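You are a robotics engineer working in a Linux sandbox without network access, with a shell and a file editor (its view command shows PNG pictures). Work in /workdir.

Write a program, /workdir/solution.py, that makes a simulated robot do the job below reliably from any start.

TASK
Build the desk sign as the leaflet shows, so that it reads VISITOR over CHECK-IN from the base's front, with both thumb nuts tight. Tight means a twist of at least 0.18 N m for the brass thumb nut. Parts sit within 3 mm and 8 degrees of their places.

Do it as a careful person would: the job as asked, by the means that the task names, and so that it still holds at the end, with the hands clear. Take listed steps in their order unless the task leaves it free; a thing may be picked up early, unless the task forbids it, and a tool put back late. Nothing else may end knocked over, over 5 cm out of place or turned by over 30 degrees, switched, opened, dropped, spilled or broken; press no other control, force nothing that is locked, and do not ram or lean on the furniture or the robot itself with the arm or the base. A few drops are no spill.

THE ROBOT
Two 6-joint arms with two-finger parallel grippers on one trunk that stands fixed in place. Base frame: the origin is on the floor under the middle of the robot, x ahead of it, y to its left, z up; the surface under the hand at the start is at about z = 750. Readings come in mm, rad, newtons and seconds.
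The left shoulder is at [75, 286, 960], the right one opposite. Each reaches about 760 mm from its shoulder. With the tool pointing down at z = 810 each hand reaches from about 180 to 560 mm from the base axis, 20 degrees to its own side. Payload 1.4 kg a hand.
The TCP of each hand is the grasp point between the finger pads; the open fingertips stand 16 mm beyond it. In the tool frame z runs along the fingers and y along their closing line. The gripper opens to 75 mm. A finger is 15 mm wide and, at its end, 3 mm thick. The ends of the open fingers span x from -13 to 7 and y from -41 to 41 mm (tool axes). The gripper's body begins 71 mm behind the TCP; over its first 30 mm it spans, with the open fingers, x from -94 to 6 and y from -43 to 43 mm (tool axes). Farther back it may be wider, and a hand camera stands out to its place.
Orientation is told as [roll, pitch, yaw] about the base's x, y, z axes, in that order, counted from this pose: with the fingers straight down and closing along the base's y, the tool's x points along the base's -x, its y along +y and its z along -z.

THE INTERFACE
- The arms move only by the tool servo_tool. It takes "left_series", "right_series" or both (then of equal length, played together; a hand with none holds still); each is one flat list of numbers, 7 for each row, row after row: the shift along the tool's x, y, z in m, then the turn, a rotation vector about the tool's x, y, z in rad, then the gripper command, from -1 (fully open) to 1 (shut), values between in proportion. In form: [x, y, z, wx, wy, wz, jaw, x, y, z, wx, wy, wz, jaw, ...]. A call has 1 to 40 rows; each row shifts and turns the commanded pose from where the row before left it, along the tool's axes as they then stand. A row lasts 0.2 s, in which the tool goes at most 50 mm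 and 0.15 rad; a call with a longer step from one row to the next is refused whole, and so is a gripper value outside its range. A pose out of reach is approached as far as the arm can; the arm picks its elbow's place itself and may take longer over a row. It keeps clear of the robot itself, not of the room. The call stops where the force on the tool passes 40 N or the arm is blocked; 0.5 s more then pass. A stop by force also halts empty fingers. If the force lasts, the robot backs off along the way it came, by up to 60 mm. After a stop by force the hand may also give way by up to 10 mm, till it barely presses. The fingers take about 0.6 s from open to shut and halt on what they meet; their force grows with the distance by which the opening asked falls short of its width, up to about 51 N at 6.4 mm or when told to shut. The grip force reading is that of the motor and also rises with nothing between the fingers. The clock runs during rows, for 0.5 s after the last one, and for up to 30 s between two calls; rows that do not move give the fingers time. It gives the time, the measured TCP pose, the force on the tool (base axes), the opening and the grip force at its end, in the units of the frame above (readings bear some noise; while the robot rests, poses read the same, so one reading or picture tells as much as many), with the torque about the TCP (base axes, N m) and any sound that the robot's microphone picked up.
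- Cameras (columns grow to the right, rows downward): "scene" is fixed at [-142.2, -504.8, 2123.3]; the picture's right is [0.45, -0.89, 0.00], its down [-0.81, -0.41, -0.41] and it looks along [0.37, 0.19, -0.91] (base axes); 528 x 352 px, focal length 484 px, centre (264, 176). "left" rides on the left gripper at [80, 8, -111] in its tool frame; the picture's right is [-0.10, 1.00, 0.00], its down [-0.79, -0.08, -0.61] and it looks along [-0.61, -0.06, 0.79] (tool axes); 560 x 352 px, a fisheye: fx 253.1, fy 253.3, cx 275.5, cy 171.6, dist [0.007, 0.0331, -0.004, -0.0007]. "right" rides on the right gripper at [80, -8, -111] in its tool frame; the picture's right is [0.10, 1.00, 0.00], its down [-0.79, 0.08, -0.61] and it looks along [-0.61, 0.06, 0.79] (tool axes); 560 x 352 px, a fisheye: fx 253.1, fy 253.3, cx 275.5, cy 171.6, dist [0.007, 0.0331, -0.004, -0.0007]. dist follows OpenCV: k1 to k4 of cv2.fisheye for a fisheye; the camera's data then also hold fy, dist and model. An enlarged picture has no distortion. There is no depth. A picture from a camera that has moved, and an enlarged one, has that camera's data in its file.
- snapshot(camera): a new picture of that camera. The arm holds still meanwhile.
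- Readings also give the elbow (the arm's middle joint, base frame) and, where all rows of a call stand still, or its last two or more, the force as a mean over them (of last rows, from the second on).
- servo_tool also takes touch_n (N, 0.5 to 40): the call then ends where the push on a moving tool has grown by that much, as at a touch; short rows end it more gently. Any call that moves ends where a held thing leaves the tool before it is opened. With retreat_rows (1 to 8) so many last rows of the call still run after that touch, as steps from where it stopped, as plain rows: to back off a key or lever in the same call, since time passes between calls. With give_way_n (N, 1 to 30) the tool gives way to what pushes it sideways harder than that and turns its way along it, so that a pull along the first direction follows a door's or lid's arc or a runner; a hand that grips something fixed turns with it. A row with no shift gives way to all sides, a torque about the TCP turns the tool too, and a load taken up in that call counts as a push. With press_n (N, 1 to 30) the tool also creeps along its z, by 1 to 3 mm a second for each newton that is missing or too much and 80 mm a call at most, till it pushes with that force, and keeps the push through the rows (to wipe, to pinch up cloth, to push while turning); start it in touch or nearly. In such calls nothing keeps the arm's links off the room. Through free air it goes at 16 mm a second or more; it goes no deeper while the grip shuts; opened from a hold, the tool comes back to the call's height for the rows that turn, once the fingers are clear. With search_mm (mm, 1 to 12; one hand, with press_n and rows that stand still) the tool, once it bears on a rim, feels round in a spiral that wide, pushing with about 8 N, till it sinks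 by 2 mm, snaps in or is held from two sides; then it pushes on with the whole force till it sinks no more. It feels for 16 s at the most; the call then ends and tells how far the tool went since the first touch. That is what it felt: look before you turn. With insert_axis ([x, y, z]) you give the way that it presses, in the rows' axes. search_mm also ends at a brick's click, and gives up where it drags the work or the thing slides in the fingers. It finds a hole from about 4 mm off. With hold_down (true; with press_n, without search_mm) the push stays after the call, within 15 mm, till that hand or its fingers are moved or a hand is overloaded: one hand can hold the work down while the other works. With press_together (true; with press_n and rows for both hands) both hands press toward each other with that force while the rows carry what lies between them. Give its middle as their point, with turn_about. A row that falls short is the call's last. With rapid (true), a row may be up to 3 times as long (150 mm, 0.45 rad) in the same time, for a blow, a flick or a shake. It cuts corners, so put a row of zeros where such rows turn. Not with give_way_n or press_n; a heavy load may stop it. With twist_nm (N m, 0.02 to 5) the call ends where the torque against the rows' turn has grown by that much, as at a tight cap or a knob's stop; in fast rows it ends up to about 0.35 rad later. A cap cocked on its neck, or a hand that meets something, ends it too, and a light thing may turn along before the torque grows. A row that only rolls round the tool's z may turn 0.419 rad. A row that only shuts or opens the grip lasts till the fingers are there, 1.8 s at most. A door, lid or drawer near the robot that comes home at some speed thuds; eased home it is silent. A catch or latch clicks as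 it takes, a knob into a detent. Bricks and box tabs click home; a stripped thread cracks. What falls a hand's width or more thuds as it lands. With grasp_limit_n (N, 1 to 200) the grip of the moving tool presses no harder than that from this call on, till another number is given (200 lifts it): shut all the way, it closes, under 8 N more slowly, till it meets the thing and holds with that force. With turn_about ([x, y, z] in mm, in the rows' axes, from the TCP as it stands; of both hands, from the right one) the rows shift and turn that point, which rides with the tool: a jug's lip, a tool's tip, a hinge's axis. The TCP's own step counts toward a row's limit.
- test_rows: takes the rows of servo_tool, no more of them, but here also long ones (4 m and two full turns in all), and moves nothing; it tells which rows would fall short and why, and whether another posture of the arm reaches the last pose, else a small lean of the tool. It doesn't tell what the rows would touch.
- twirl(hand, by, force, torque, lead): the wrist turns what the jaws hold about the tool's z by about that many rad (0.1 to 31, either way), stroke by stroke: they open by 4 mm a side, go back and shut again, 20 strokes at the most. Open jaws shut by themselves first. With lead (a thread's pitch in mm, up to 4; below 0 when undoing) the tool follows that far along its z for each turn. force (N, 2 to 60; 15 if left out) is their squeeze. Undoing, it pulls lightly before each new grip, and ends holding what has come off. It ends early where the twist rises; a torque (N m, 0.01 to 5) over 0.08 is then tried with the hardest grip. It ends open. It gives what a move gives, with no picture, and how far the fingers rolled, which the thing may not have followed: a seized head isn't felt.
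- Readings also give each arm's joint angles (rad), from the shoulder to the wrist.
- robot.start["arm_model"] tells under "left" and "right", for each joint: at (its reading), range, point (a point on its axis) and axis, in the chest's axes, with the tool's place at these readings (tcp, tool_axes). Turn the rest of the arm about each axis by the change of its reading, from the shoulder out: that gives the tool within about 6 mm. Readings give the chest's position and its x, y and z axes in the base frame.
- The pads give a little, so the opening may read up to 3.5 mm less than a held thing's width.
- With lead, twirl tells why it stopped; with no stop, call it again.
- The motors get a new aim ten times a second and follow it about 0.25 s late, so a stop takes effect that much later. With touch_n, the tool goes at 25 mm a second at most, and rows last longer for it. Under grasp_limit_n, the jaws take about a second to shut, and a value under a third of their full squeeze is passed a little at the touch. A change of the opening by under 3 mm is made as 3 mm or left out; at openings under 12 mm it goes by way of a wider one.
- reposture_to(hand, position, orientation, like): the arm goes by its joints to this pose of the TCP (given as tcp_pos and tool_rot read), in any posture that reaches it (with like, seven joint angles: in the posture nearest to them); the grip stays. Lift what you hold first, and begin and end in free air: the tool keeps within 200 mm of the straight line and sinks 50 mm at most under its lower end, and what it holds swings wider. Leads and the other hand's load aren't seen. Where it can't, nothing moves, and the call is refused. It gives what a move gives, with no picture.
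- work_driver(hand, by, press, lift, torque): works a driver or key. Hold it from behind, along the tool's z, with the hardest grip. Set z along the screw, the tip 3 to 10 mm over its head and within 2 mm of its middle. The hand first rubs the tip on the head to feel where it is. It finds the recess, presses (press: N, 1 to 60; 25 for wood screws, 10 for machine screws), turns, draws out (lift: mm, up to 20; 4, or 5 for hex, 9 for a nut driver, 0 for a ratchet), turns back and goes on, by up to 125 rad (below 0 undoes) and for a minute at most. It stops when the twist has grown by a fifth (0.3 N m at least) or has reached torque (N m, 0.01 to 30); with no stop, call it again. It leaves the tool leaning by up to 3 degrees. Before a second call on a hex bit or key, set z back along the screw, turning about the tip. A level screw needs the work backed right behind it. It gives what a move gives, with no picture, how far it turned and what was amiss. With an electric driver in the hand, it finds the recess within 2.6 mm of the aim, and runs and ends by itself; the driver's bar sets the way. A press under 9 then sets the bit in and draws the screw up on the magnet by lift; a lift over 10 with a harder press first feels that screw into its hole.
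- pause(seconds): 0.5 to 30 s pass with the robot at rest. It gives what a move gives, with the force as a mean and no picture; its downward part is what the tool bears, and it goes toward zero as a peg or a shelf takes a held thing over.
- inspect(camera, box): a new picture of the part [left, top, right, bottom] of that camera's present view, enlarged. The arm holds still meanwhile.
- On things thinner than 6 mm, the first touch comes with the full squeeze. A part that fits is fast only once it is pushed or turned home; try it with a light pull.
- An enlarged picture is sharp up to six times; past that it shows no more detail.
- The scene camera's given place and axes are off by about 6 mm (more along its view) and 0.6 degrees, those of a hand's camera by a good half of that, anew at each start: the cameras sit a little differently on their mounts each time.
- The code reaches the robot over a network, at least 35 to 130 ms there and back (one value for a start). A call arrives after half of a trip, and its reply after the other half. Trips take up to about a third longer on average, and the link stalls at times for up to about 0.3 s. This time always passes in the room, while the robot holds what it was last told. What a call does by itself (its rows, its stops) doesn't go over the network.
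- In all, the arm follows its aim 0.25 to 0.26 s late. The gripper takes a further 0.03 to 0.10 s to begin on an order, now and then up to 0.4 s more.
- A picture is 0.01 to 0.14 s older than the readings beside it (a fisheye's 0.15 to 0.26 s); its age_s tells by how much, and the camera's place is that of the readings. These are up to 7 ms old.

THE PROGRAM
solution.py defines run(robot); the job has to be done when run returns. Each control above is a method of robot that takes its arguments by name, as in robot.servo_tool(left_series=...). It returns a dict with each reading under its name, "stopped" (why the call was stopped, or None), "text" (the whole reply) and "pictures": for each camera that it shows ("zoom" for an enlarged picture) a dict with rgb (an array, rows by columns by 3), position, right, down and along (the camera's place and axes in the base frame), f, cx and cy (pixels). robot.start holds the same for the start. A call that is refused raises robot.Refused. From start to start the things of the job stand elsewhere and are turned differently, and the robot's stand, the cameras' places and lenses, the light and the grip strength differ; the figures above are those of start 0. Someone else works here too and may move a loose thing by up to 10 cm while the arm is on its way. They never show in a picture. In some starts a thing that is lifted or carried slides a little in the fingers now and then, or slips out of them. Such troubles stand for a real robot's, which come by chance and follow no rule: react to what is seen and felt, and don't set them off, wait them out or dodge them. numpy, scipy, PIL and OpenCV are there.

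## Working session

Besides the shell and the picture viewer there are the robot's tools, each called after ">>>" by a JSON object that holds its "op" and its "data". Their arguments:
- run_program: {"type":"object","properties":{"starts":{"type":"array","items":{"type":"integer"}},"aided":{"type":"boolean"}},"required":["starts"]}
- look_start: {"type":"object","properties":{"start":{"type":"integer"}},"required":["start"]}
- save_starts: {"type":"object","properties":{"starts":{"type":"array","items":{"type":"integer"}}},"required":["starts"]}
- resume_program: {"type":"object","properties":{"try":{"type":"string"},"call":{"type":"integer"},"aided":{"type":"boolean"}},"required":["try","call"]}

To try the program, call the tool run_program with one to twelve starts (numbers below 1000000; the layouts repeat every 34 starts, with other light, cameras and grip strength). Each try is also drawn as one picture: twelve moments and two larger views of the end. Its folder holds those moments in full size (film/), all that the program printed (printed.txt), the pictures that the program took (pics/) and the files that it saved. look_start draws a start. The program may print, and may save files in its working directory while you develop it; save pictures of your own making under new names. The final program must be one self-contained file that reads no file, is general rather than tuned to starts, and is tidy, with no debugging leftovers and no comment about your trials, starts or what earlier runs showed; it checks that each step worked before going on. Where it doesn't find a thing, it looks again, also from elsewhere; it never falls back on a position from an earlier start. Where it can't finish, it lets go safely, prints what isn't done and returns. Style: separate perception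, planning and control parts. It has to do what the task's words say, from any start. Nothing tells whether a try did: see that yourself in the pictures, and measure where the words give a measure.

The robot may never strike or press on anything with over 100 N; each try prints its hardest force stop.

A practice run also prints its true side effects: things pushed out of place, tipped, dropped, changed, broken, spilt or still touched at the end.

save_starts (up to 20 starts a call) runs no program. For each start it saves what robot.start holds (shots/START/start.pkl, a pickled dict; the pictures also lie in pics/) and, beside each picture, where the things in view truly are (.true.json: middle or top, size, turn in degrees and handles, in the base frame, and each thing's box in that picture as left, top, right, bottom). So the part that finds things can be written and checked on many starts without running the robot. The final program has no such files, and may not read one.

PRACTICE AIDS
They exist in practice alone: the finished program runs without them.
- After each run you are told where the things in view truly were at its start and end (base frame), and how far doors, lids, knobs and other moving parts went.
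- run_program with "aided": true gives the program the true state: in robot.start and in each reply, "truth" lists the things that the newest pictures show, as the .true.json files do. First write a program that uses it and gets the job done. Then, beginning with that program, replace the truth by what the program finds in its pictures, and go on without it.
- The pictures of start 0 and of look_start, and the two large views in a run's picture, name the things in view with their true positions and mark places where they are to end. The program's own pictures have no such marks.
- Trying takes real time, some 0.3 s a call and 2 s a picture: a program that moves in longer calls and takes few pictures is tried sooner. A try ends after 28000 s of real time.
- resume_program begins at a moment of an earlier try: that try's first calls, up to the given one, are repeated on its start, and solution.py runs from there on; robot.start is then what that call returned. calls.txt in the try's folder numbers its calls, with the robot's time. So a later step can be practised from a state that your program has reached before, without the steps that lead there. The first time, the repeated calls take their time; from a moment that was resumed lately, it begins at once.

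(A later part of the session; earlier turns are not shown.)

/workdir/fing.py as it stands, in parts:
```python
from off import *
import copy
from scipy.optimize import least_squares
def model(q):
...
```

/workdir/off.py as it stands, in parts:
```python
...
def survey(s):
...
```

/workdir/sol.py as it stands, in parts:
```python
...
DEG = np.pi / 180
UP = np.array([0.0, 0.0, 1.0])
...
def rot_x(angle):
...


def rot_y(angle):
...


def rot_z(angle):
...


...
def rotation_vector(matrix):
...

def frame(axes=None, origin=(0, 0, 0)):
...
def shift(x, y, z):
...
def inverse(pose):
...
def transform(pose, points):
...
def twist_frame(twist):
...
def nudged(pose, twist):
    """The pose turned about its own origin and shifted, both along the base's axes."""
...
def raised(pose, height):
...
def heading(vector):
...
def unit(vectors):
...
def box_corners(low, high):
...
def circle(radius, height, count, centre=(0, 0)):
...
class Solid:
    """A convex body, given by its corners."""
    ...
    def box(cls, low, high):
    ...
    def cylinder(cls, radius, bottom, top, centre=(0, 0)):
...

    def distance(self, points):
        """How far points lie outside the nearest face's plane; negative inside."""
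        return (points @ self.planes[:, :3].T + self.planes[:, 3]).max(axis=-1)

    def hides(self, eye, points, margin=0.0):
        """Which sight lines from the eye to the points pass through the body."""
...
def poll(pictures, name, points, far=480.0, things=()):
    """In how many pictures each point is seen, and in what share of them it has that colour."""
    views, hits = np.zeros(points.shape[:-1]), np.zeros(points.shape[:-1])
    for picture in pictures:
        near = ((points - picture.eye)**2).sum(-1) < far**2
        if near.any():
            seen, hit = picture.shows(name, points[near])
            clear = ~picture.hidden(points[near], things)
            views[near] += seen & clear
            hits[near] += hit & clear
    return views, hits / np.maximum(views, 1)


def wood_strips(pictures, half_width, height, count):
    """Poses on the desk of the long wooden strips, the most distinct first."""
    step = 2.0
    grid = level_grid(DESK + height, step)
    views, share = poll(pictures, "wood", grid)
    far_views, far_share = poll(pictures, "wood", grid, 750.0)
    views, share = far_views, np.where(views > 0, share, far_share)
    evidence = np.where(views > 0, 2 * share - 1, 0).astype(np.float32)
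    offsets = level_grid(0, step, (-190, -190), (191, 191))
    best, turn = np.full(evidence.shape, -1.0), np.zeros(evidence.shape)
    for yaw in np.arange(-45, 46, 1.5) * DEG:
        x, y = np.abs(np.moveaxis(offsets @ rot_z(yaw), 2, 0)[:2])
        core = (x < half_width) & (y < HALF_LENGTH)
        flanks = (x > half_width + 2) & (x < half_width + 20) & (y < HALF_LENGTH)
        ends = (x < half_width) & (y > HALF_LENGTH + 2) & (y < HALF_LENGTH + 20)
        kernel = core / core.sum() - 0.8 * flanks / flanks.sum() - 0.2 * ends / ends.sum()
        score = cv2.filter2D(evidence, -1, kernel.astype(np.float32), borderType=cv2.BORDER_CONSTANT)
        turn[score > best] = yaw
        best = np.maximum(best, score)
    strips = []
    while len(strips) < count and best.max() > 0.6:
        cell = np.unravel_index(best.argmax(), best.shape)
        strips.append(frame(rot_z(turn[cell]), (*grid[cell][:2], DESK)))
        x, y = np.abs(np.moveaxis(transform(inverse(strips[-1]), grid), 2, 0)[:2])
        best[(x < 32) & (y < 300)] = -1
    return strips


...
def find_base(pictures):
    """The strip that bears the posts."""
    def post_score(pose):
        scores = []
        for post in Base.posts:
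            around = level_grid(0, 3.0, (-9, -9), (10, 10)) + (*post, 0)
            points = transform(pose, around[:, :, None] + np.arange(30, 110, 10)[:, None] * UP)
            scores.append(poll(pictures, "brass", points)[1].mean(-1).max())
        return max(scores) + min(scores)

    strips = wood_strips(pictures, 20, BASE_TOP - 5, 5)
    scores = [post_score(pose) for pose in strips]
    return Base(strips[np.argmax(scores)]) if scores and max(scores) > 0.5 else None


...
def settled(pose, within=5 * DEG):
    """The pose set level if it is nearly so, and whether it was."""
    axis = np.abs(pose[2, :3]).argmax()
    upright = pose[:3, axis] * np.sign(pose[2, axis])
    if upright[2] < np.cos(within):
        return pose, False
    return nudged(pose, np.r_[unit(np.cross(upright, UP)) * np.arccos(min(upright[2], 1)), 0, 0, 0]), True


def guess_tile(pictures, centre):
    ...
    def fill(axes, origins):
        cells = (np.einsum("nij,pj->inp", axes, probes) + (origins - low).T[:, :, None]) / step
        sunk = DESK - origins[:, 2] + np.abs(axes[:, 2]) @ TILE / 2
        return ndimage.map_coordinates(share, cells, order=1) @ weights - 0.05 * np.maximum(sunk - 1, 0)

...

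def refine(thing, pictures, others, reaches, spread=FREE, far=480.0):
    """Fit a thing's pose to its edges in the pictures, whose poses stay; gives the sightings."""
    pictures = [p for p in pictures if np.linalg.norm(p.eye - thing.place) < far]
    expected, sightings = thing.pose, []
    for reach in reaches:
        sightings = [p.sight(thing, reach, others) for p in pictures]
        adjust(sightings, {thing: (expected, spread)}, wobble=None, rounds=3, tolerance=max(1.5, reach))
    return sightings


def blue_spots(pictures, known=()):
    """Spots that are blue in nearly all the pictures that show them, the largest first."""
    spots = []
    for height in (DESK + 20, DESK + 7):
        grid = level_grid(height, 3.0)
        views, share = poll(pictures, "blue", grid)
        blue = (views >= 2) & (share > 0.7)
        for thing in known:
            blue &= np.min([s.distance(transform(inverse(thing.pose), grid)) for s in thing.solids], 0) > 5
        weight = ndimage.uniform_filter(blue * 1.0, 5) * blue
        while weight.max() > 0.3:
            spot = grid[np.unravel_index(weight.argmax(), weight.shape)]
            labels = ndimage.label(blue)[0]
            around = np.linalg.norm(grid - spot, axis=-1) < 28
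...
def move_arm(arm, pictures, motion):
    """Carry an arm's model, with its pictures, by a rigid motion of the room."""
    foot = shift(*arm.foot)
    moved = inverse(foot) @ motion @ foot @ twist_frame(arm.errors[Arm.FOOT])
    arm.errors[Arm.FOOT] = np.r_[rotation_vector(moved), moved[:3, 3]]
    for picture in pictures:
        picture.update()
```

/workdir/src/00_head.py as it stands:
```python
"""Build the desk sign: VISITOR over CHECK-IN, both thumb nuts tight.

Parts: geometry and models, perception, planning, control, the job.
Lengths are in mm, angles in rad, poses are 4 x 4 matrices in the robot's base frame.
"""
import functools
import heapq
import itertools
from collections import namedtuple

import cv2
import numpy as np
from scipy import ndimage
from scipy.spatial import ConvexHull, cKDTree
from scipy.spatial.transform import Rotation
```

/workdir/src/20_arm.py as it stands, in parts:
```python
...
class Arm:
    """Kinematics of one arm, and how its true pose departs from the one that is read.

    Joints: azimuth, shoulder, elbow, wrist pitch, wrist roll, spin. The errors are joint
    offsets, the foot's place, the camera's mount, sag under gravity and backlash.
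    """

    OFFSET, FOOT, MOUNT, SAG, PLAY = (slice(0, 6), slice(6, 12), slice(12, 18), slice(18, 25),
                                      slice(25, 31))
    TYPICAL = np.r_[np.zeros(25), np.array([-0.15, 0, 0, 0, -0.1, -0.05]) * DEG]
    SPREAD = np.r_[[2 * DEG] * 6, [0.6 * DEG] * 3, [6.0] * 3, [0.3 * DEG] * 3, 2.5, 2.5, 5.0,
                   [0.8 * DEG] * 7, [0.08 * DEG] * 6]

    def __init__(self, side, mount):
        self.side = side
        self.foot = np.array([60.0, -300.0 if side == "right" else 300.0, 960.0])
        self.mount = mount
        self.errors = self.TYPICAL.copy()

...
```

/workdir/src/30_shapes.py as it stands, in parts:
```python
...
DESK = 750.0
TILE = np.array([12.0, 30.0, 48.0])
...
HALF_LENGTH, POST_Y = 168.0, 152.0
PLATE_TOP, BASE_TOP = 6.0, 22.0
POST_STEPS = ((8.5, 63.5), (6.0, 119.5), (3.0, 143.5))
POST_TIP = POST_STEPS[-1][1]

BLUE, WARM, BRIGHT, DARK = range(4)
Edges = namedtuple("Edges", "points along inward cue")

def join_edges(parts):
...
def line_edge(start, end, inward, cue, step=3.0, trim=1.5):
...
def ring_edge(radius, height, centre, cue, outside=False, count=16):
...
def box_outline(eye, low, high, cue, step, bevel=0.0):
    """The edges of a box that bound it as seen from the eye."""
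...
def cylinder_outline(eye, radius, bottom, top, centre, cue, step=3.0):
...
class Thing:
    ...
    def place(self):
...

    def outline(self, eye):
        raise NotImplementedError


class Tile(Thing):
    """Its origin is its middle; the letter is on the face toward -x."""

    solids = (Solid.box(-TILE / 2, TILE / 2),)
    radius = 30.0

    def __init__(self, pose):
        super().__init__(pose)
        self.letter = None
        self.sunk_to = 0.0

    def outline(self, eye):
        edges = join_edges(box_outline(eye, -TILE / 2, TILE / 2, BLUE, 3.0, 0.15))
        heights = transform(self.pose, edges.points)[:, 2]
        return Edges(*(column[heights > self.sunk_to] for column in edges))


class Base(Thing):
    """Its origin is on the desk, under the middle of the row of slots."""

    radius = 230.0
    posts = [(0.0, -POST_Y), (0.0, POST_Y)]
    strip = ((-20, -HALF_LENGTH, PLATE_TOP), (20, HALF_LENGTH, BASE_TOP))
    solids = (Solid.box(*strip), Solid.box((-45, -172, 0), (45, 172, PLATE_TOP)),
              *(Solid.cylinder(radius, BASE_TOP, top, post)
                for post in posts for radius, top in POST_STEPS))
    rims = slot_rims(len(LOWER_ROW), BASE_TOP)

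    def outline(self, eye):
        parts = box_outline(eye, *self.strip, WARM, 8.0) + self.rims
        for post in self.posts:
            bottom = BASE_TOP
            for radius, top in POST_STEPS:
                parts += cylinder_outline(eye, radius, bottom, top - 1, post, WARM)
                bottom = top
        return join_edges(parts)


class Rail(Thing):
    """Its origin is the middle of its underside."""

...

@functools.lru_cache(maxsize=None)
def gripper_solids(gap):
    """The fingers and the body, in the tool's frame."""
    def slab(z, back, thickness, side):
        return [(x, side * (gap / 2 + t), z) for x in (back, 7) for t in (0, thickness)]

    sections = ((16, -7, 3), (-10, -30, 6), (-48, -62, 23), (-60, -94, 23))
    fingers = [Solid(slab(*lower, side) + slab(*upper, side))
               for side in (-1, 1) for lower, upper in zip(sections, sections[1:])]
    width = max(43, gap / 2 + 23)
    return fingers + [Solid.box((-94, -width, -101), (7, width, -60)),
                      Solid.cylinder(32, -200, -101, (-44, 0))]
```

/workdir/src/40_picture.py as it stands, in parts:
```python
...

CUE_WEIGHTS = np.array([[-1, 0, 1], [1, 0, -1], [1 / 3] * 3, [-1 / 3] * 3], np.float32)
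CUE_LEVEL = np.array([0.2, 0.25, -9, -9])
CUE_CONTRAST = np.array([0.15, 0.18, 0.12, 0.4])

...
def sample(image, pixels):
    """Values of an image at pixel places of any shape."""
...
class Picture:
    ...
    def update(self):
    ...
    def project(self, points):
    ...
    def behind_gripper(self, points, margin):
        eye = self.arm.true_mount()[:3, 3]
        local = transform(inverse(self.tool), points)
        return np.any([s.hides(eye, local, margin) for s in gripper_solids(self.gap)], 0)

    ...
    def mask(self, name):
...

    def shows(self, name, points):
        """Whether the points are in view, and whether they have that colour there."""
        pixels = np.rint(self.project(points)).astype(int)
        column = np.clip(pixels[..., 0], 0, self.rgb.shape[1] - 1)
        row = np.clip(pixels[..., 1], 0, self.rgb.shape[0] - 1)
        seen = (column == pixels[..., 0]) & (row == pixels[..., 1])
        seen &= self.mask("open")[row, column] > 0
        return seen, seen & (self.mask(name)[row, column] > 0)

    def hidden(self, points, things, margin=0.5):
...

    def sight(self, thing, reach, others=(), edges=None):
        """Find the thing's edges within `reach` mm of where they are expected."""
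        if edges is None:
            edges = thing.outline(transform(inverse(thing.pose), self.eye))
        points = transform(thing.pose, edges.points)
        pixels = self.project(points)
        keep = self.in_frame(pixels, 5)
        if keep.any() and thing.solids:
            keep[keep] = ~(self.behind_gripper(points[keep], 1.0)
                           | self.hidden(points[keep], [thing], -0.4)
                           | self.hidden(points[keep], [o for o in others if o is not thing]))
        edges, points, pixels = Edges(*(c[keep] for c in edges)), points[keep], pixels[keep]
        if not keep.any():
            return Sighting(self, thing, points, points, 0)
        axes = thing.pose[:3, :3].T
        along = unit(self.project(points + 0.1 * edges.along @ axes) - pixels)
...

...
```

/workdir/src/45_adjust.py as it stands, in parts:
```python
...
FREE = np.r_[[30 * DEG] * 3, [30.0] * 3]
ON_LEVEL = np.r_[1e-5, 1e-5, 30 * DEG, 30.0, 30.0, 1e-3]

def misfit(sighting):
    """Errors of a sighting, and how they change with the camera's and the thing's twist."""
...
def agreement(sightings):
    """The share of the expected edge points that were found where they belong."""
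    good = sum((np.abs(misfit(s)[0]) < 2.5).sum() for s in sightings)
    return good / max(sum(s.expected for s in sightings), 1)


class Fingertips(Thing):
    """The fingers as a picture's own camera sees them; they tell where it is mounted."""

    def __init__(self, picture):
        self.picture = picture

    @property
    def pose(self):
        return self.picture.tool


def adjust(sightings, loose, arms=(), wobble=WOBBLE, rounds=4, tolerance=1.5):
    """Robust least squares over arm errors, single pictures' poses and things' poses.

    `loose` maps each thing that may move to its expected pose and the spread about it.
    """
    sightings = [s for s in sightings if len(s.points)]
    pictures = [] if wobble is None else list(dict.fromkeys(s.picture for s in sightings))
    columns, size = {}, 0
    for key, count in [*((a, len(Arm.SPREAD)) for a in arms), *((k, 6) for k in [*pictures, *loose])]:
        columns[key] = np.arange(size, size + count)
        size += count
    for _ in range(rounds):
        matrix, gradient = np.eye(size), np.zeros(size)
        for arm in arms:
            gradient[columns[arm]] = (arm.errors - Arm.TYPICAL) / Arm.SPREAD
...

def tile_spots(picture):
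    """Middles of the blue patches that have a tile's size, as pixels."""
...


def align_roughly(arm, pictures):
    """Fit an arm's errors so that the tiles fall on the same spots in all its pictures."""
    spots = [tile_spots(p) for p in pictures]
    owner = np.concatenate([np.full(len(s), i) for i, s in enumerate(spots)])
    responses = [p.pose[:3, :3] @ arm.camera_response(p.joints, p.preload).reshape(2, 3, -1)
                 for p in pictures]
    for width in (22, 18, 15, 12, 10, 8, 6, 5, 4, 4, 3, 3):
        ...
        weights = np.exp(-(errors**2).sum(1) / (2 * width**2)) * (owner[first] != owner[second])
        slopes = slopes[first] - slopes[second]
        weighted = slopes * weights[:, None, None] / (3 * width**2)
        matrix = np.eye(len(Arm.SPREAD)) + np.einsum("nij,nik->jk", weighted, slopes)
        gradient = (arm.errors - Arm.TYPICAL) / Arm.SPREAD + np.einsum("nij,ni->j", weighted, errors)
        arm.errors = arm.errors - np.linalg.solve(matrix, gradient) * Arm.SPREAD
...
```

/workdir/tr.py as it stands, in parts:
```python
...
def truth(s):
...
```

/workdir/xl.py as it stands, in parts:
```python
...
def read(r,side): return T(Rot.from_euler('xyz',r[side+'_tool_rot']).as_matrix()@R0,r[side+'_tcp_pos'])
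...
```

View /workdir/v/a.png

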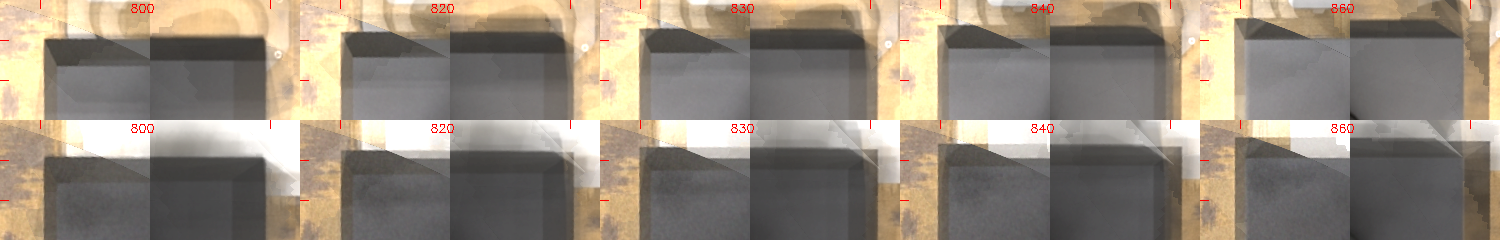

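```bash
cd /workdir && python - <<'EOF'
f='/workdir/src/30_shapes.py'; s=open(f).read()
s=s.replace("BLUE, WARM, BRIGHT, DARK = range(4)","BLUE, WARM, BRASS, BRIGHT, DARK = range(5)")
s=s.replace('''POST_TIP = POST_STEPS[-1][1]
''','''POST_TIP = POST_STEPS[-1][1]
NUT_HEAD, NUT_COLLAR = (13.0, -3.0, 8.0), (9.5, -8.0, -3.0)
TRAY_TOP, TRAY_FLOOR = 11.0, 5.0
''')
a=s.index("class Tile(Thing)"); b=s.index("class Base(Thing)")
s=s[:a]+'''class Tile(Thing):
    """Its origin is its middle; the letter is on the face toward -x."""

    solids = (Solid.box(-TILE / 2, TILE / 2),)
    radius, colour = 30.0, "blue"
    letter = None

    def outline(self, eye):
        return join_edges(box_outline(eye, -TILE / 2, TILE / 2, BLUE, 3.0, 0.2))


class Nut(Thing):
    """Its origin is its middle; z runs from the collar to the knurled head."""

    solids = (Solid.cylinder(*NUT_HEAD), Solid.cylinder(*NUT_COLLAR))
    radius, colour = 16.0, "brass"

    def outline(self, eye):
        parts = []
        for radius, bottom, top in (NUT_HEAD, NUT_COLLAR):
            parts += cylinder_outline(eye, radius, bottom, top, (0, 0), BRASS, 2.0)
            for height, up in ((bottom, -1), (top, 1)):
                ring = ring_edge(radius, height, (0, 0), BRASS, count=32)
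                bounds = ((eye[2] - height) * up > 0) != (((ring.points - eye) * ring.inward).sum(1) > 0)
                ring = ring._replace(inward=ring.inward - up * UP)
                parts.append(Edges(*(column[bounds] for column in ring)))
        edges = join_edges(parts)
        beyond = eye + 2 * (edges.points - 0.5 * edges.inward - eye)
        bounds = ~np.any([solid.hides(eye, beyond) for solid in self.solids], axis=0)
        return Edges(*(column[bounds] for column in edges))


class Tray(Thing):
    """A flat block with a grid of slots and the peg for a nut."""

    solids = (Solid.box((-100, -85, 0), (100, 85, TRAY_TOP)),
              Solid.cylinder(2.5, TRAY_TOP, TRAY_TOP + 9, (-75, -52)))
    slots = [(x, y) for x in (75, 0) for y in (-52, 0, 52)] + [(-75, 52)]
    radius = 135.0


class Leaflet(Thing):
    """A leaning board; its origin is the middle of its foot."""

    face = frame(rot_y(30 * DEG))
    solids = (Solid(np.r_[transform(face, box_corners((-2, -213, 0), (6, 213, 303))),
                          box_corners((0, -213, 0), (170, 213, 0))]),)
    radius = 380.0


class Stand(Thing):
    """The slab on which the robot's arms stand; it reaches over the desk's edge."""

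    bounds = ((-100, -435, 800), (160, 435, 860))
    solids = (Solid.box(*bounds), Solid.cylinder(60, 860, 1010, (60, -300)),
              Solid.cylinder(60, 860, 1010, (60, 300)))
    radius = 1200.0

    def outline(self, eye):
        edges = join_edges(box_outline(eye, *self.bounds, DARK, 15.0))
        return Edges(*(column[edges.points[:, 0] > 90] for column in edges))


'''+s[b:]
s=s.replace('''    def outline(self, eye):
        raise NotImplementedError
''','''    def distance(self, points):
        local = transform(inverse(self.pose), points)
        return np.min([solid.distance(local) for solid in self.solids], axis=0)
''')
s=s.replace('''@functools.lru_cache(maxsize=None)
def gripper_solids''','''class Fingertips(Thing):
    """The open fingers as their own camera sees them; they tell how it is mounted."""

    def __init__(self, picture):
        self.picture = picture

    @property
    def pose(self):
        return self.picture.tool

    def outline(self, eye):
        parts = []
        for s in (-1, 1):
            parts += [line_edge((6.9, s * 40.15, 12), (7, s * 43.65, -8), (0, -s, 0), DARK, 2, 0),
                      line_edge((7, s * 46.8, -18), (7, s * 57.7, -44), (0, -s, 0), DARK, 2.8, 0),
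                      line_edge((-14.2, s * 37.5, 6), (-30.2, s * 37.5, -18), (0, s, 0), DARK, 2.8, 0),
                      line_edge((5.9, s * 38.5, 16), (5.9, s * 39.3, 16), (0, 0, -1), DARK, 0.25, 0)]
        return join_edges(parts)


FINGER_SECTIONS = ((16, -8, 3), (-10, -26, 6.5), (-48, -58, 22), (-60, -94, 23))


@functools.lru_cache(maxsize=None)
def gripper_solids''')
s=s.replace('''    sections = ((16, -7, 3), (-10, -30, 6), (-48, -62, 23), (-60, -94, 23))
''','').replace("zip(sections, sections[1:])","zip(FINGER_SECTIONS, FINGER_SECTIONS[1:])")
s=s.replace('''              *(Solid.cylinder(radius, BASE_TOP, top, post)''','''              *(Solid.cylinder(radius, BASE_TOP, top, post)''')
s+='''
def arc(centre, radii, start, end):
    angles = np.linspace(start, end, 24) * DEG
    return list(np.c_[np.cos(angles), np.sin(angles)] * radii + centre)


STROKES = {
    "-": [[(-5, 0), (5, 0)]],
    "C": [arc((1, 0), (8.3, 11.7), 35, 325)],
    "E": [[(7, 11.5), (-6.5, 11.5), (-6.5, -11.5), (7, -11.5)], [(-6.5, 0), (4.5, 0)]],
    "H": [[(-7.3, 11.5), (-7.3, -11.5)], [(7.3, 11.5), (7.3, -11.5)], [(-7.3, 0), (7.3, 0)]],
    "I": [[(0, 11.5), (0, -11.5)]],
    "K": [[(-6.5, 11.5), (-6.5, -11.5)], [(7.3, 11.5), (-6.5, -2)], [(-2, 2), (7.5, -11.5)]],
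    "N": [[(-7.3, -11.5), (-7.3, 11.5), (7.3, -11.5), (7.3, 11.5)]],
    "O": [arc((0, 0), (8.3, 11.7), 0, 360)],
    "R": [[(-6, -11.5), (-6, 11.5), *arc((1, 5.7), 5.8, 90, -90), (-6, 0)], [(0, 0), (7, -11.5)]],
    "S": [arc((0, 5.8), (6.5, 5.8), 25, 270) + arc((0, -5.8), (6.5, 5.8), 90, -155)],
    "T": [[(-8, 11.5), (8, 11.5)], [(0, 11.5), (0, -11.5)]],
    "V": [[(-8.3, 11.5), (0, -11.5), (8.3, 11.5)]],
}
SAME_UPSIDE_DOWN = "-HINOS"

'''
open(f,'w').write(s)

f='/workdir/src/40_picture.py'; s=open(f).read()
s=s.replace("[[-1, 0, 1], [1, 0, -1], [1 / 3] * 3, [-1 / 3] * 3]","[[-1, 0, 1], [1, 0, -1], [0, 1, -1], [1 / 3] * 3, [-1 / 3] * 3]")
s=s.replace("[0.2, 0.25, -9, -9]","[0.2, 0.25, 0.45, -9, -9]").replace("[0.15, 0.18, 0.12, 0.4]","[0.15, 0.18, 0.25, 0.12, 0.3]")
s=s.replace('''    def shows(self''','''    def _mask_grey(self):
        logs = self.logs()
        grey = np.ptp(logs, axis=2) < 0.16
        return grey & (logs.mean(2) > np.percentile(logs.mean(2)[self.mask("open") > 0], 85) - 0.65)

    def shows(self''')
s=s.replace('''    def sight(self, thing, reach, others=(), edges=None):
        """Find the thing's edges within `reach` mm of where they are expected."""
        if edges is None:
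            edges = thing.outline(transform(inverse(thing.pose), self.eye))
''','''    def sight(self, thing, reach, others=()):
        """Find the thing's edges within `reach` mm of where they are expected."""
        edges = thing.outline(transform(inverse(thing.pose), self.eye))
''')
s=s.replace("gripper_solids(self.gap)","gripper_solids(round(self.gap))")
open(f,'w').write(s)

f='/workdir/src/45_adjust.py'; s=open(f).read()
a=s.index("class Fingertips"); b=s.index("def adjust(")
s=s[:a]+s[b:]
s=s.replace('''    """The share of the expected edge points that were found where they belong."""
    good = sum((np.abs(misfit(s)[0]) < 2.5).sum() for s in sightings)
''','''    """About the share of the expected edge points that were found where they belong."""
    good = sum(np.exp(-(misfit(s)[0] / 3)**2).sum() for s in sightings if len(s.points))
''')
s=s.replace('''                 for p in pictures]
    for width in''','''                 for p in pictures]
    free = np.ones(len(Arm.SPREAD), bool)
    free[Arm.MOUNT] = False
    for width in''')
s=s.replace("slopes = slopes[first] - slopes[second]","slopes = (slopes[first] - slopes[second]) * free")
s=s.replace('''gradient = (arm.errors - Arm.TYPICAL) / Arm.SPREAD + np.einsum("nij,ni->j", weighted, errors)''','''gradient = free * (arm.errors - Arm.TYPICAL) / Arm.SPREAD
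        gradient += np.einsum("nij,ni->j", weighted, errors)''')
s=s.replace('''def tile_spots(picture):''','''def refine(thing, pictures, others, reaches, spread=FREE, far=480.0):
    """Fit a thing's pose to its edges in pictures whose poses stay; gives the agreement."""
    pictures = [p for p in pictures if np.linalg.norm(p.eye - thing.place) < far]
    expected, sightings = thing.pose, []
    for reach in reaches:
        sightings = [p.sight(thing, reach, others) for p in pictures]
        adjust(sightings, {thing: (expected, spread)}, wobble=None, rounds=3, tolerance=max(1.5, reach))
    return agreement(sightings)


def sight_fingers(arm, pictures):
    """Fit the camera's mount to the fingers, which stay dark while all else changes."""
    picture = copy.copy(pictures[0])
    picture.rgb = np.sort([p.rgb for p in pictures], axis=0)[-2]
    for reach in (9, 5, 2.5, 1.5):
        sighting = picture.sight(Fingertips(picture), reach)
        adjust([sighting], {}, [arm], tolerance=max(1.5, 2 * reach))
    for other in pictures:
        other.update()
    return sighting


def tile_spots(picture):''')
s=s.replace("ON_LEVEL = np.r_[1e-5, 1e-5, 30 * DEG, 30.0, 30.0, 1e-3]","LEVEL = np.r_[1e-5, 1e-5, 30 * DEG, 30.0, 30.0, 10.0]\nON_LEVEL = np.r_[LEVEL[:5], 1e-3]")
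open(f,'w').write(s)
f='/workdir/src/00_head.py'; s=open(f).read()
s=s.replace("import functools","import copy\nimport functools").replace("from scipy.spatial import Conv","from scipy.optimize import linear_sum_assignment\nfrom scipy.spatial import Conv")
open(f,'w').write(s)
f='/workdir/src/20_arm.py'; s=open(f).read()
s=s.replace("[0.3 * DEG] * 3, 2.5, 2.5, 5.0,","[0.22 * DEG] * 3, 2.2, 2.2, 4.5,")
open(f,'w').write(s)
EOF
cat > src/50_find.py <<'EOF'

# ======================================================================================
# Perception: finding the things
# ======================================================================================

WORK_LOW, WORK_HIGH = np.array([100.0, -860.0]), np.array([800.0, 600.0])


def level_grid(height, step, low=WORK_LOW, high=WORK_HIGH):
    x, y = np.meshgrid(np.arange(low[0], high[0], step), np.arange(low[1], high[1], step),
                       indexing="ij")
    return np.stack([x, y, np.full_like(x, height)], -1)


def poll(pictures, name, points, far=480.0, things=()):
    """In how many pictures each point is seen, and in what share of them it has that colour."""
    views, hits = np.zeros(points.shape[:-1]), np.zeros(points.shape[:-1])
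    for picture in pictures:
        near = ((points - picture.eye)**2).sum(-1) < far**2
        if near.any():
            seen, hit = picture.shows(name, points[near])
            clear = ~picture.hidden(points[near], things)
            views[near] += seen & clear
            hits[near] += hit & clear
    return views, hits / np.maximum(views, 1)


def shades(pictures, points, far):
    """The log brightness of the points in each picture, masked where they aren't seen."""
    layers = []
    for picture in pictures:
        seen = picture.shows("open", points)[0] & (((points - picture.eye)**2).sum(-1) < far**2)
        grey = np.log(sample(picture.rgb.mean(2), picture.project(points)) + 6)
        layers.append(np.ma.array(grey, mask=~seen))
    return np.ma.stack(layers)


def match_pattern(evidence, grid, pattern, yaws, apart, count):
    """The best poses on the desk of a pattern in a map, with their scores."""
    step = grid[1, 0, 0] - grid[0, 0, 0]
    offsets = level_grid(0, step, (-190, -190), (190.5, 190.5))
    best, turn = np.full(evidence.shape, -np.inf), np.zeros(evidence.shape)
    for yaw in yaws:
        kernel = sum(weight * region / region.sum() for weight, region
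                     in pattern(*np.moveaxis(offsets @ rot_z(yaw), 2, 0)[:2]))
        score = cv2.filter2D(evidence.astype(np.float32), -1, kernel.astype(np.float32),
                             borderType=cv2.BORDER_CONSTANT)
        turn[score > best] = yaw
        best = np.maximum(best, score)
    matches = []
    for _ in range(count):
        cell = np.unravel_index(best.argmax(), best.shape)
        pose = frame(rot_z(turn[cell]), (*grid[cell][:2], DESK))
        matches.append((best[cell], pose))
        best[np.all(np.abs(transform(inverse(pose), grid)[..., :2]) < apart, axis=-1)] = -np.inf
    return matches


def wood_strips(pictures, half_width, height, yaws):
    """Poses on the desk of the long wooden strips, the most distinct first."""
    def pattern(x, y):
        across, along = np.abs(x) - half_width, np.abs(y) - HALF_LENGTH
        return ((1.0, (across < 0) & (along < 0)), (-0.8, (np.abs(across - 11) < 9) & (along < 0)),
                (-0.2, (across < 0) & (np.abs(along - 11) < 9)))

    grid = level_grid(DESK + height, 2.0)
    near_views, near_share = poll(pictures, "wood", grid)
    views, share = poll(pictures, "wood", grid, 750.0)
    evidence = (2 * np.where(near_views > 0, near_share, share) - 1) * (views > 0)
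    return [pose for score, pose in match_pattern(evidence, grid, pattern, yaws, (24, 300), 6)
            if score > 0.6]


def find_base(pictures):
    """The strip that bears the posts."""
    def post_score(pose):
        scores = []
        for post in Base.posts:
            around = level_grid(0, 3.0, (-9, -9), (10, 10)) + (*post, 0)
            points = transform(pose, around[:, :, None] + np.arange(30, 110, 10)[:, None] * UP)
            scores.append(poll(pictures, "brass", points)[1].mean(-1).max())
        return max(scores) + min(scores)

    strips = wood_strips(pictures, 20, BASE_TOP - 6, np.arange(-45, 46, 1.5) * DEG)
    scores = [post_score(pose) for pose in strips]
    return Base(strips[np.argmax(scores)]) if scores and max(scores) > 0.5 else None


def find_rails(pictures, base):
    """The rails that lie about: for each kind the one that fits best."""
    found = {}
    for pose in wood_strips(pictures, 14, 20, np.arange(-90, 90, 1.5) * DEG):
        if np.abs(transform(inverse(base.pose), pose[:3, 3])[0]) < 25:
            continue
        rails = [Rail(raised(pose, 14), slotted) for slotted in (False, True)]
        fits = [refine(rail, pictures, [base], (8, 5, 3, 2), LEVEL, 650) for rail in rails]
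        slotted = int(fits[1] > 0.6 and fits[1] > fits[0] - 0.15)
        if fits[slotted] > max(0.5, found.get(slotted, (0,))[0]):
            found[slotted] = fits[slotted], rails[slotted]
    return [rail for _, rail in found.values()]


def find_trays(pictures):
    def pattern(x, y):
        inside = np.maximum(np.abs(x) - 100, np.abs(y) - 85)
        slot = np.min([np.maximum(np.abs(x - a) - 6.5, np.abs(y - b) - 15.5) for a, b in Tray.slots], 0)
        return ((-1.0, slot < 0), (1.0, (slot > 1) & (slot < 8)),
                (1.0, np.abs(inside + 4) < 3), (-1.0, np.abs(inside - 4) < 3))

    grid = level_grid(DESK + TRAY_TOP, 2.0)
    layers = shades(pictures, grid, 430.0)
    detail = np.ma.stack([layer - cv2.blur(layer.data, (15, 15)) for layer in layers])
    evidence = np.clip(detail.mean(0).filled(0), -0.12, 0.12)
    matches = match_pattern(evidence, grid, pattern, np.arange(-30, 31, 1.5) * DEG, (170, 150), 2)
    return [Tray(pose) for score, pose in matches if score > 0.1]


def find_leaflet(pictures, base):
    """The leaning plane behind the base that shows the leaflet's dark plan of the sign."""
    def board(x, y, yaw):
        return base.pose @ frame(rot_z(yaw), (x, y, 0))

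    step, low = 4.0, np.array([130.0, -330.0, 0.0])
    volume = np.stack([level_grid(z, step, low[:2], (450, 260)) for z in np.arange(0, 84, step)], 2)
    layers = shades(pictures, transform(base.pose, volume), 620.0)
    shade = (layers - np.ma.median(layers.reshape(len(layers), -1), axis=1)[:, None, None, None])
    shade = shade.mean(0).filled(0)
    y, z = (a.ravel() for a in np.meshgrid(np.arange(-215, -4, 5.0), np.arange(18, 90, 3.0)))
    border = np.maximum(np.abs(y + 102) - 92, np.abs(z - 54) - 22)
    dark, light = np.abs(border + 4) < 3, np.abs(border - 5) < 4
    probes = transform(Leaflet.face, np.c_[0 * y, y, z][dark | light])
    weights = (light / light.sum() - dark / dark.sum())[dark | light]
    places = level_grid(0, 3.0, (150, -90), (350, 110)).reshape(-1, 3)
    results = []
    for yaw in np.arange(-20, 21, 2) * DEG:
        cells = (places[:, None] + probes @ rot_z(yaw).T - low) / step
        scores = ndimage.map_coordinates(shade, np.moveaxis(cells, 2, 0), order=1) @ weights
        results.append((scores.max(), *places[scores.argmax(), :2], yaw))
    score, *where = max(results)
    return Leaflet(board(*where)) if score > 0.25 else None


def settled(pose, within=5 * DEG):
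    """The pose set level if it is nearly so, and whether it was."""
    axis = np.abs(pose[2, :3]).argmax()
    upright = pose[:3, axis] * np.sign(pose[2, axis])
    if upright[2] < np.cos(within):
        return pose, False
    turn = unit(np.cross(upright, UP)) * np.arccos(min(upright[2], 1))
    return nudged(pose, np.r_[turn, 0, 0, 0]), True


def coloured_spots(pictures, colour, known, heights):
    """Spots that have the colour in nearly all the pictures that show them."""
    spots = []
    for height in heights:
        grid = level_grid(DESK + height, 3.0)
        views, share = poll(pictures, colour, grid, 520.0)
        marked = (views >= 2) & (share > 0.65)
        for thing in known:
            marked[marked] = thing.distance(grid[marked]) > 5
        labels = ndimage.label(marked)[0]
        weight = ndimage.uniform_filter(marked * 1.0, 5) * marked
        while weight.max() > 0.35:
            cell = np.unravel_index(weight.argmax(), weight.shape)
            around = (np.linalg.norm(grid - grid[cell], axis=-1) < 30) & (labels == labels[cell])
            spot = grid[around].mean(0)
            weight[around] = 0
            if all(np.linalg.norm((spot - other)[:2]) > 22 for other in spots):
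                spots.append(spot)
    return spots


class Hull:
    """The volume around a spot that has a colour in all pictures."""

    STEP = 2.5

    def __init__(self, pictures, colour, spot):
        self.low = np.r_[spot[:2] - 50, DESK - 10]
        heights = np.arange(self.low[2], spot[2] + 55, self.STEP)
        volume = np.stack([level_grid(z, self.STEP, self.low, self.low + 101) for z in heights], 2)
        self.share = np.clip((poll(pictures, colour, volume, 520.0)[1] - 0.4) / 0.5, 0, 1)

    def fill(self, inside, shell, axes, origins):
        """For many poses, how well a shape's inner points are in and its outer points are out."""
        points = np.einsum("nij,pj->inp", axes, np.r_[inside, shell]) + origins.T[:, :, None]
        values = ndimage.map_coordinates(self.share, (points - self.low[:, None, None]) / self.STEP,
                                         order=1)
        sunk = np.maximum(DESK + 1 - points[2, :, :len(inside)].min(1), 0)
        return values[:, :len(inside)].mean(1) - 0.7 * values[:, len(inside):].mean(1) - 0.05 * sunk

    def best_pose(self, inside, shell, axes, origins, spread):
        """Improve the best of these poses by random steps; gives its score and the pose."""
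        random = np.random.default_rng(0)
        for scale in (1, 0.8, 0.6, 0.4, 0.25):
            parents = np.repeat(np.argsort(-self.fill(inside, shell, axes, origins))[:5], 30)
            steps = random.normal(0, scale, (len(parents), 6)) * spread
            steps[::30] = 0
            axes = Rotation.from_rotvec(steps[:, :3]).as_matrix() @ axes[parents]
            origins = origins[parents] + steps[:, 3:]
        scores = self.fill(inside, shell, axes, origins)
        return scores.max(), frame(axes[scores.argmax()], origins[scores.argmax()])


def tile_guesses(hull, spot):
    """Likely poses of a tile: standing, on its side, flat, and leaning."""
    lattice = np.array(list(itertools.product((-1, 0, 1), (-1, -0.4, 0.4, 1), (-1, -0.5, 0, 0.5, 1))))
    inside = lattice * (TILE / 2 - 2)
    shell = np.concatenate([np.where(np.arange(3) == k, lattice * (TILE / 2 + 3.5), inside)[
        np.abs(lattice[:, k]) == 1] for k in range(3)])
    random, count, level, leaning = np.random.default_rng(0), 700, [], []
    for rest, size in zip((np.eye(3), rot_x(np.pi / 2), rot_y(np.pi / 2)), TILE[::-1]):
        axes = Rotation.from_euler("z", random.uniform(0, np.pi, count)).as_matrix() @ rest
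        floors = random.choice([0, 0, TRAY_FLOOR, TRAY_TOP, BASE_TOP], count)
        origins = np.c_[spot[:2] + random.uniform(-13, 13, (count, 2)), DESK + floors + size / 2]
        level.append((*hull.best_pose(inside, shell, axes, origins, np.r_[0, 0, 0.15, 2.5, 2.5, 0]), LEVEL))
        leaning.append((*hull.best_pose(inside, shell, axes, origins, np.r_[[0.2] * 3, [3.0] * 3]), FREE))
    return level[:1] + sorted(level[1:], key=lambda g: -g[0]) + sorted(leaning, key=lambda g: -g[0])


def nut_guesses(hull, spot):
    """Likely poses of a nut: upright, and with its axis in other directions."""
    inside = np.r_[circle(10.5, 6, 10), circle(10.5, -1, 10), circle(5, 3, 5), circle(7, -6, 8)]
    shell = np.r_[circle(16, 6, 12), circle(16, -1, 12), circle(7, 11, 6), circle(13, -7, 8),
                  circle(6, -11, 5)]
    random, count, guesses = np.random.default_rng(0), 200, []
    turns = [rot_z(yaw * DEG) @ rot_y(tilt * DEG)
             for tilt in (45, 90, 135) for yaw in range(0, 360, 45)] + [rot_y(np.pi)]
    for turn in [np.eye(3), *turns]:
        origins = np.c_[spot[:2] + random.uniform(-9, 9, (count, 2)), DESK + random.uniform(8, 32, count)]
        pose = hull.best_pose(inside, shell, np.tile(turn, (count, 1, 1)), origins, np.r_[0, 0, 0, 2, 2, 2])
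        guesses.append((*pose, FREE if guesses else LEVEL))
    return guesses[:1] + sorted(guesses[1:], key=lambda g: -g[0])[:12]


def fit_at(kind, pictures, spot, others):
    """The tile or nut at a spot, with how well it agrees; the plainest pose that fits wins."""
    guesses = (tile_guesses if kind is Tile else nut_guesses)(Hull(pictures, kind.colour, spot), spot)
    top, best = max(guess[0] for guess in guesses), (0.0, None)
    for score, pose, spread in guesses:
        if score < max(0.25, top - 0.25):
            continue
        thing = kind(pose)
        fit = refine(thing, pictures, others, (4, 2.5, 2), spread, 520.0)
        if fit > best[0] + (0.06 if spread is FREE and best[1] and settled(best[1].pose)[1] else 0):
            best = fit, thing
        if best[0] > 0.78:
            break
    return best


def find_loose(kind, pictures, others):
    """The tiles, or the nuts, that the pictures show besides those among the other things."""
    found = []
    known = [t for t in others if isinstance(t, (kind, Leaflet)) or (kind is Nut and isinstance(t, Base))]
    for spot in coloured_spots(pictures, kind.colour, known, (19, 8, 32)):
        if any(thing.distance(spot) < 3 for thing in found):
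            continue
        fit, thing = fit_at(kind, pictures, spot, [*others, *found])
        if fit > 0.3 and all(t.distance(thing.place) > 3 for t in [*found, *known]):
            thing.fit = fit
            found.append(thing)
    return found


def resting(thing):
    """What is expected of a thing's pose: level if it nearly is so, on the desk if near it."""
    pose, level = settled(thing.pose, 4 * DEG)
    if not level:
        return thing.pose, FREE
    lift = pose[2, 3] - DESK - (np.abs(pose[2, :3]) @ TILE / 2 if isinstance(thing, Tile) else 0)
    if isinstance(thing, Base) or (isinstance(thing, Tile) and abs(lift) < 2):
        return raised(pose, -lift), ON_LEVEL
    return pose, LEVEL


def sight_all(pictures, things, reach, others=()):
    return [p.sight(thing, reach, [*things, *others]) for p in pictures for thing in things
            if np.linalg.norm(p.eye - thing.place) < 480 + min(thing.radius, 170)]


def calibrate_arm(arm, pictures):
    """Fit one arm's errors to its own pictures; gives its fingers' sighting and its base."""
    fingers = sight_fingers(arm, pictures)
    align_roughly(arm, pictures)
    tiles = find_loose(Tile, pictures, [])
    for reach in (5, 3):
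        loose = {t: (t.pose, np.r_[[3 * DEG] * 2, FREE[2:]]) for t in tiles}
        adjust([fingers, *sight_all(pictures, tiles, reach)], loose, [arm], tolerance=reach)
    base = find_base(pictures)
    if base is not None:
        refine(base, pictures, tiles, (10, 6, 4), np.r_[[2 * DEG] * 3, [10.0] * 3], 700)
        level = frame(rot_z(heading(base.pose[:3, 0])), (*base.place[:2], DESK))
        for reach in (4, 3):
            loose = {base: (level, ON_LEVEL), **{t: (t.pose, FREE) for t in tiles}}
            sightings = sight_all(pictures, [base, *tiles], reach)
            adjust([fingers, *sightings], loose, [arm], tolerance=reach)
        base.fit = agreement([s for s in sightings if s.thing is base])
    return fingers, base


def move_arm(arm, pictures, motion):
    """Carry an arm's model, with its pictures, by a rigid motion of the room."""
    foot = shift(*arm.foot)
    moved = inverse(foot) @ motion @ foot @ twist_frame(arm.errors[Arm.FOOT])
    arm.errors[Arm.FOOT] = np.r_[rotation_vector(moved), moved[:3, 3]]
    for picture in pictures:
        picture.update()

EOF
cat > t1.py <<'EOF'
from off import *
def calib(s,v=True):
    arms,pics,zoom=survey(s); t=time.time(); allp=pics['right']+pics['left']; T=[]
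    def tick(): T.append(round(time.time()-t-sum(T),1))
    C={k:calibrate_arm(arms[k],pics[k]) for k in ('right','left')}; B={k:c[1] for k,c in C.items()}; F=[c[0] for c in C.values()]; tick()
    if None in B.values(): print(s,'no base',B); return
    base=B['right']; move_arm(arms['left'],pics['left'],base.pose@inverse(B['left'].pose))
    trays=find_trays(allp); tick(); leaf=find_leaflet(allp,base); tick(); oth=trays+[leaf]*(leaf is not None)
    rails=find_rails(allp,base); tick(); tiles=find_loose(Tile,allp,[base]+oth+rails); tick()
    things=[base]+rails+tiles
    for reach in (3,2):
        S=sight_all(allp,things,reach,oth)
        adjust(F+S,{q:resting(q) for q in things},list(arms.values()))
    tick(); nuts=find_loose(Nut,allp,things+oth); tick()
    st=Stand(np.eye(4)); sf=refine(st,allp,[],(20,10,5,3),ON_LEVEL,1500)
    ag=lambda q:round(agreement([x for x in S if x.thing is q]),2)
    rel=lambda q:(lambda M:(round(M[0,3]),round(M[1,3]),round(heading(M[:3,0])/DEG)))(inverse(base.pose)@q.pose)
    # compare with the truth after a rigid alignment
    tr=[x for x in truth(s) if 'tile' in x['name']]; X=np.array([x['centre'] for x in tr]); Y=np.array([q.place for q in tiles]); j=np.linalg.norm(X[:,None]-Y,axis=2).argmin(1)
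    ok=np.linalg.norm(X-Y[j],axis=1)<30; a=X[ok,0]+1j*X[ok,1]; b=Y[j[ok],0]+1j*Y[j[ok],1]; r=((a-a.mean())*(b-b.mean()).conj()).sum(); r/=abs(r)
    e=abs((b-b.mean())*r-(a-a.mean())); ez=Y[j[ok],2]-X[ok,2]
    print(s,'base',[round(b.fit,2) for b in B.values()],ag(base),'rails',[(int(r.slotted),ag(r),round(r.place[2])) for r in rails],len(tiles),np.sort([ag(q) for q in tiles])[:2],'miss',(~ok).sum(),'err',e.max().round(1),abs(ez).max().round(1),'tilt',[round(np.arccos(abs(q.pose[2,2]))/DEG) for q in tiles if abs(q.pose[2,2])<.998],
      'nuts',[(round(n.fit,2),round(n.place[2]),round(np.arccos(min(1,n.pose[2,2]))/DEG)) for n in nuts],[rel(q) for q in oth],round(sf,2),flush=True)
    if v:
        print(T)
        for q in tiles: print(q.place,q.pose[2,:3],round(q.fit,2),ag(q))
    return dict(arms=arms,pics=pics,base=base,rails=rails,tiles=tiles,nuts=nuts,trays=trays,leaflet=leaf,stand=st)
if __name__=='__main__':
    for s in map(int,sys.argv[1:]):
        r=calib(s,len(sys.argv)==2)
        if r:
            for p in r['pics']['left']+r['pics']['right']: p.masks={}
            pickle.dump(r,open(f'/tmp/cal{s}.pkl','wb'))
EOF
python t1.py 1
```

```text
1 base [0.85, 0.86] 0.86 rails [(0, 0.8, 764), (1, 0.8, 764)] 15 [0.65 0.69] miss 0 err 2.8 0.8 tilt [69] nuts [(0.73, 771, 0), (0.64, 761, 46)] [(38, 303, 0), (42, -299, 0), (234, 18, -6)] 0.45
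[17.7, 1.7, 4.3, 4.4, 6.7, 1.2, 4.1]
[ 293.63 -286.86  774.  ] [ 0. -0.  1.] 0.78 0.79
[599.24  67.53 774.  ] [0. 0. 1.] 0.85 0.85
[ 610.75 -461.65  774.  ] [-0. -0.  1.] 0.79 0.81
[671.83 106.22 774.  ] [-0. -0.  1.] 0.93 0.92
[ 276.72 -646.63  774.  ] [-0. -0.  1.] 0.83 0.81
[407.19 200.48 763.2 ] [-0.94  0.02 -0.35] 0.9 0.93
[ 529.78 -555.6   778.25] [-0.  0.  1.] 0.82 0.78
[280.16  34.32 774.  ] [0. 0. 1.] 0.73 0.82
[456.01  98.58 778.3 ] [ 0. -0.  1.] 0.86 0.88
[321.19 132.96 774.  ] [0. 0. 1.] 0.68 0.69
[369.14 253.55 774.  ] [-0. -0.  1.] 0.83 0.81
[ 282.04 -500.5   774.  ] [-0. -0.  1.] 0.74 0.74
[531.67 150.79 778.48] [ 0. -0.  1.] 0.8 0.81
[ 666.65 -457.14  774.  ] [-0.  0.  1.] 0.79 0.72
[ 454.28 -503.27  778.31] [0. 0. 1.] 0.64 0.65
```

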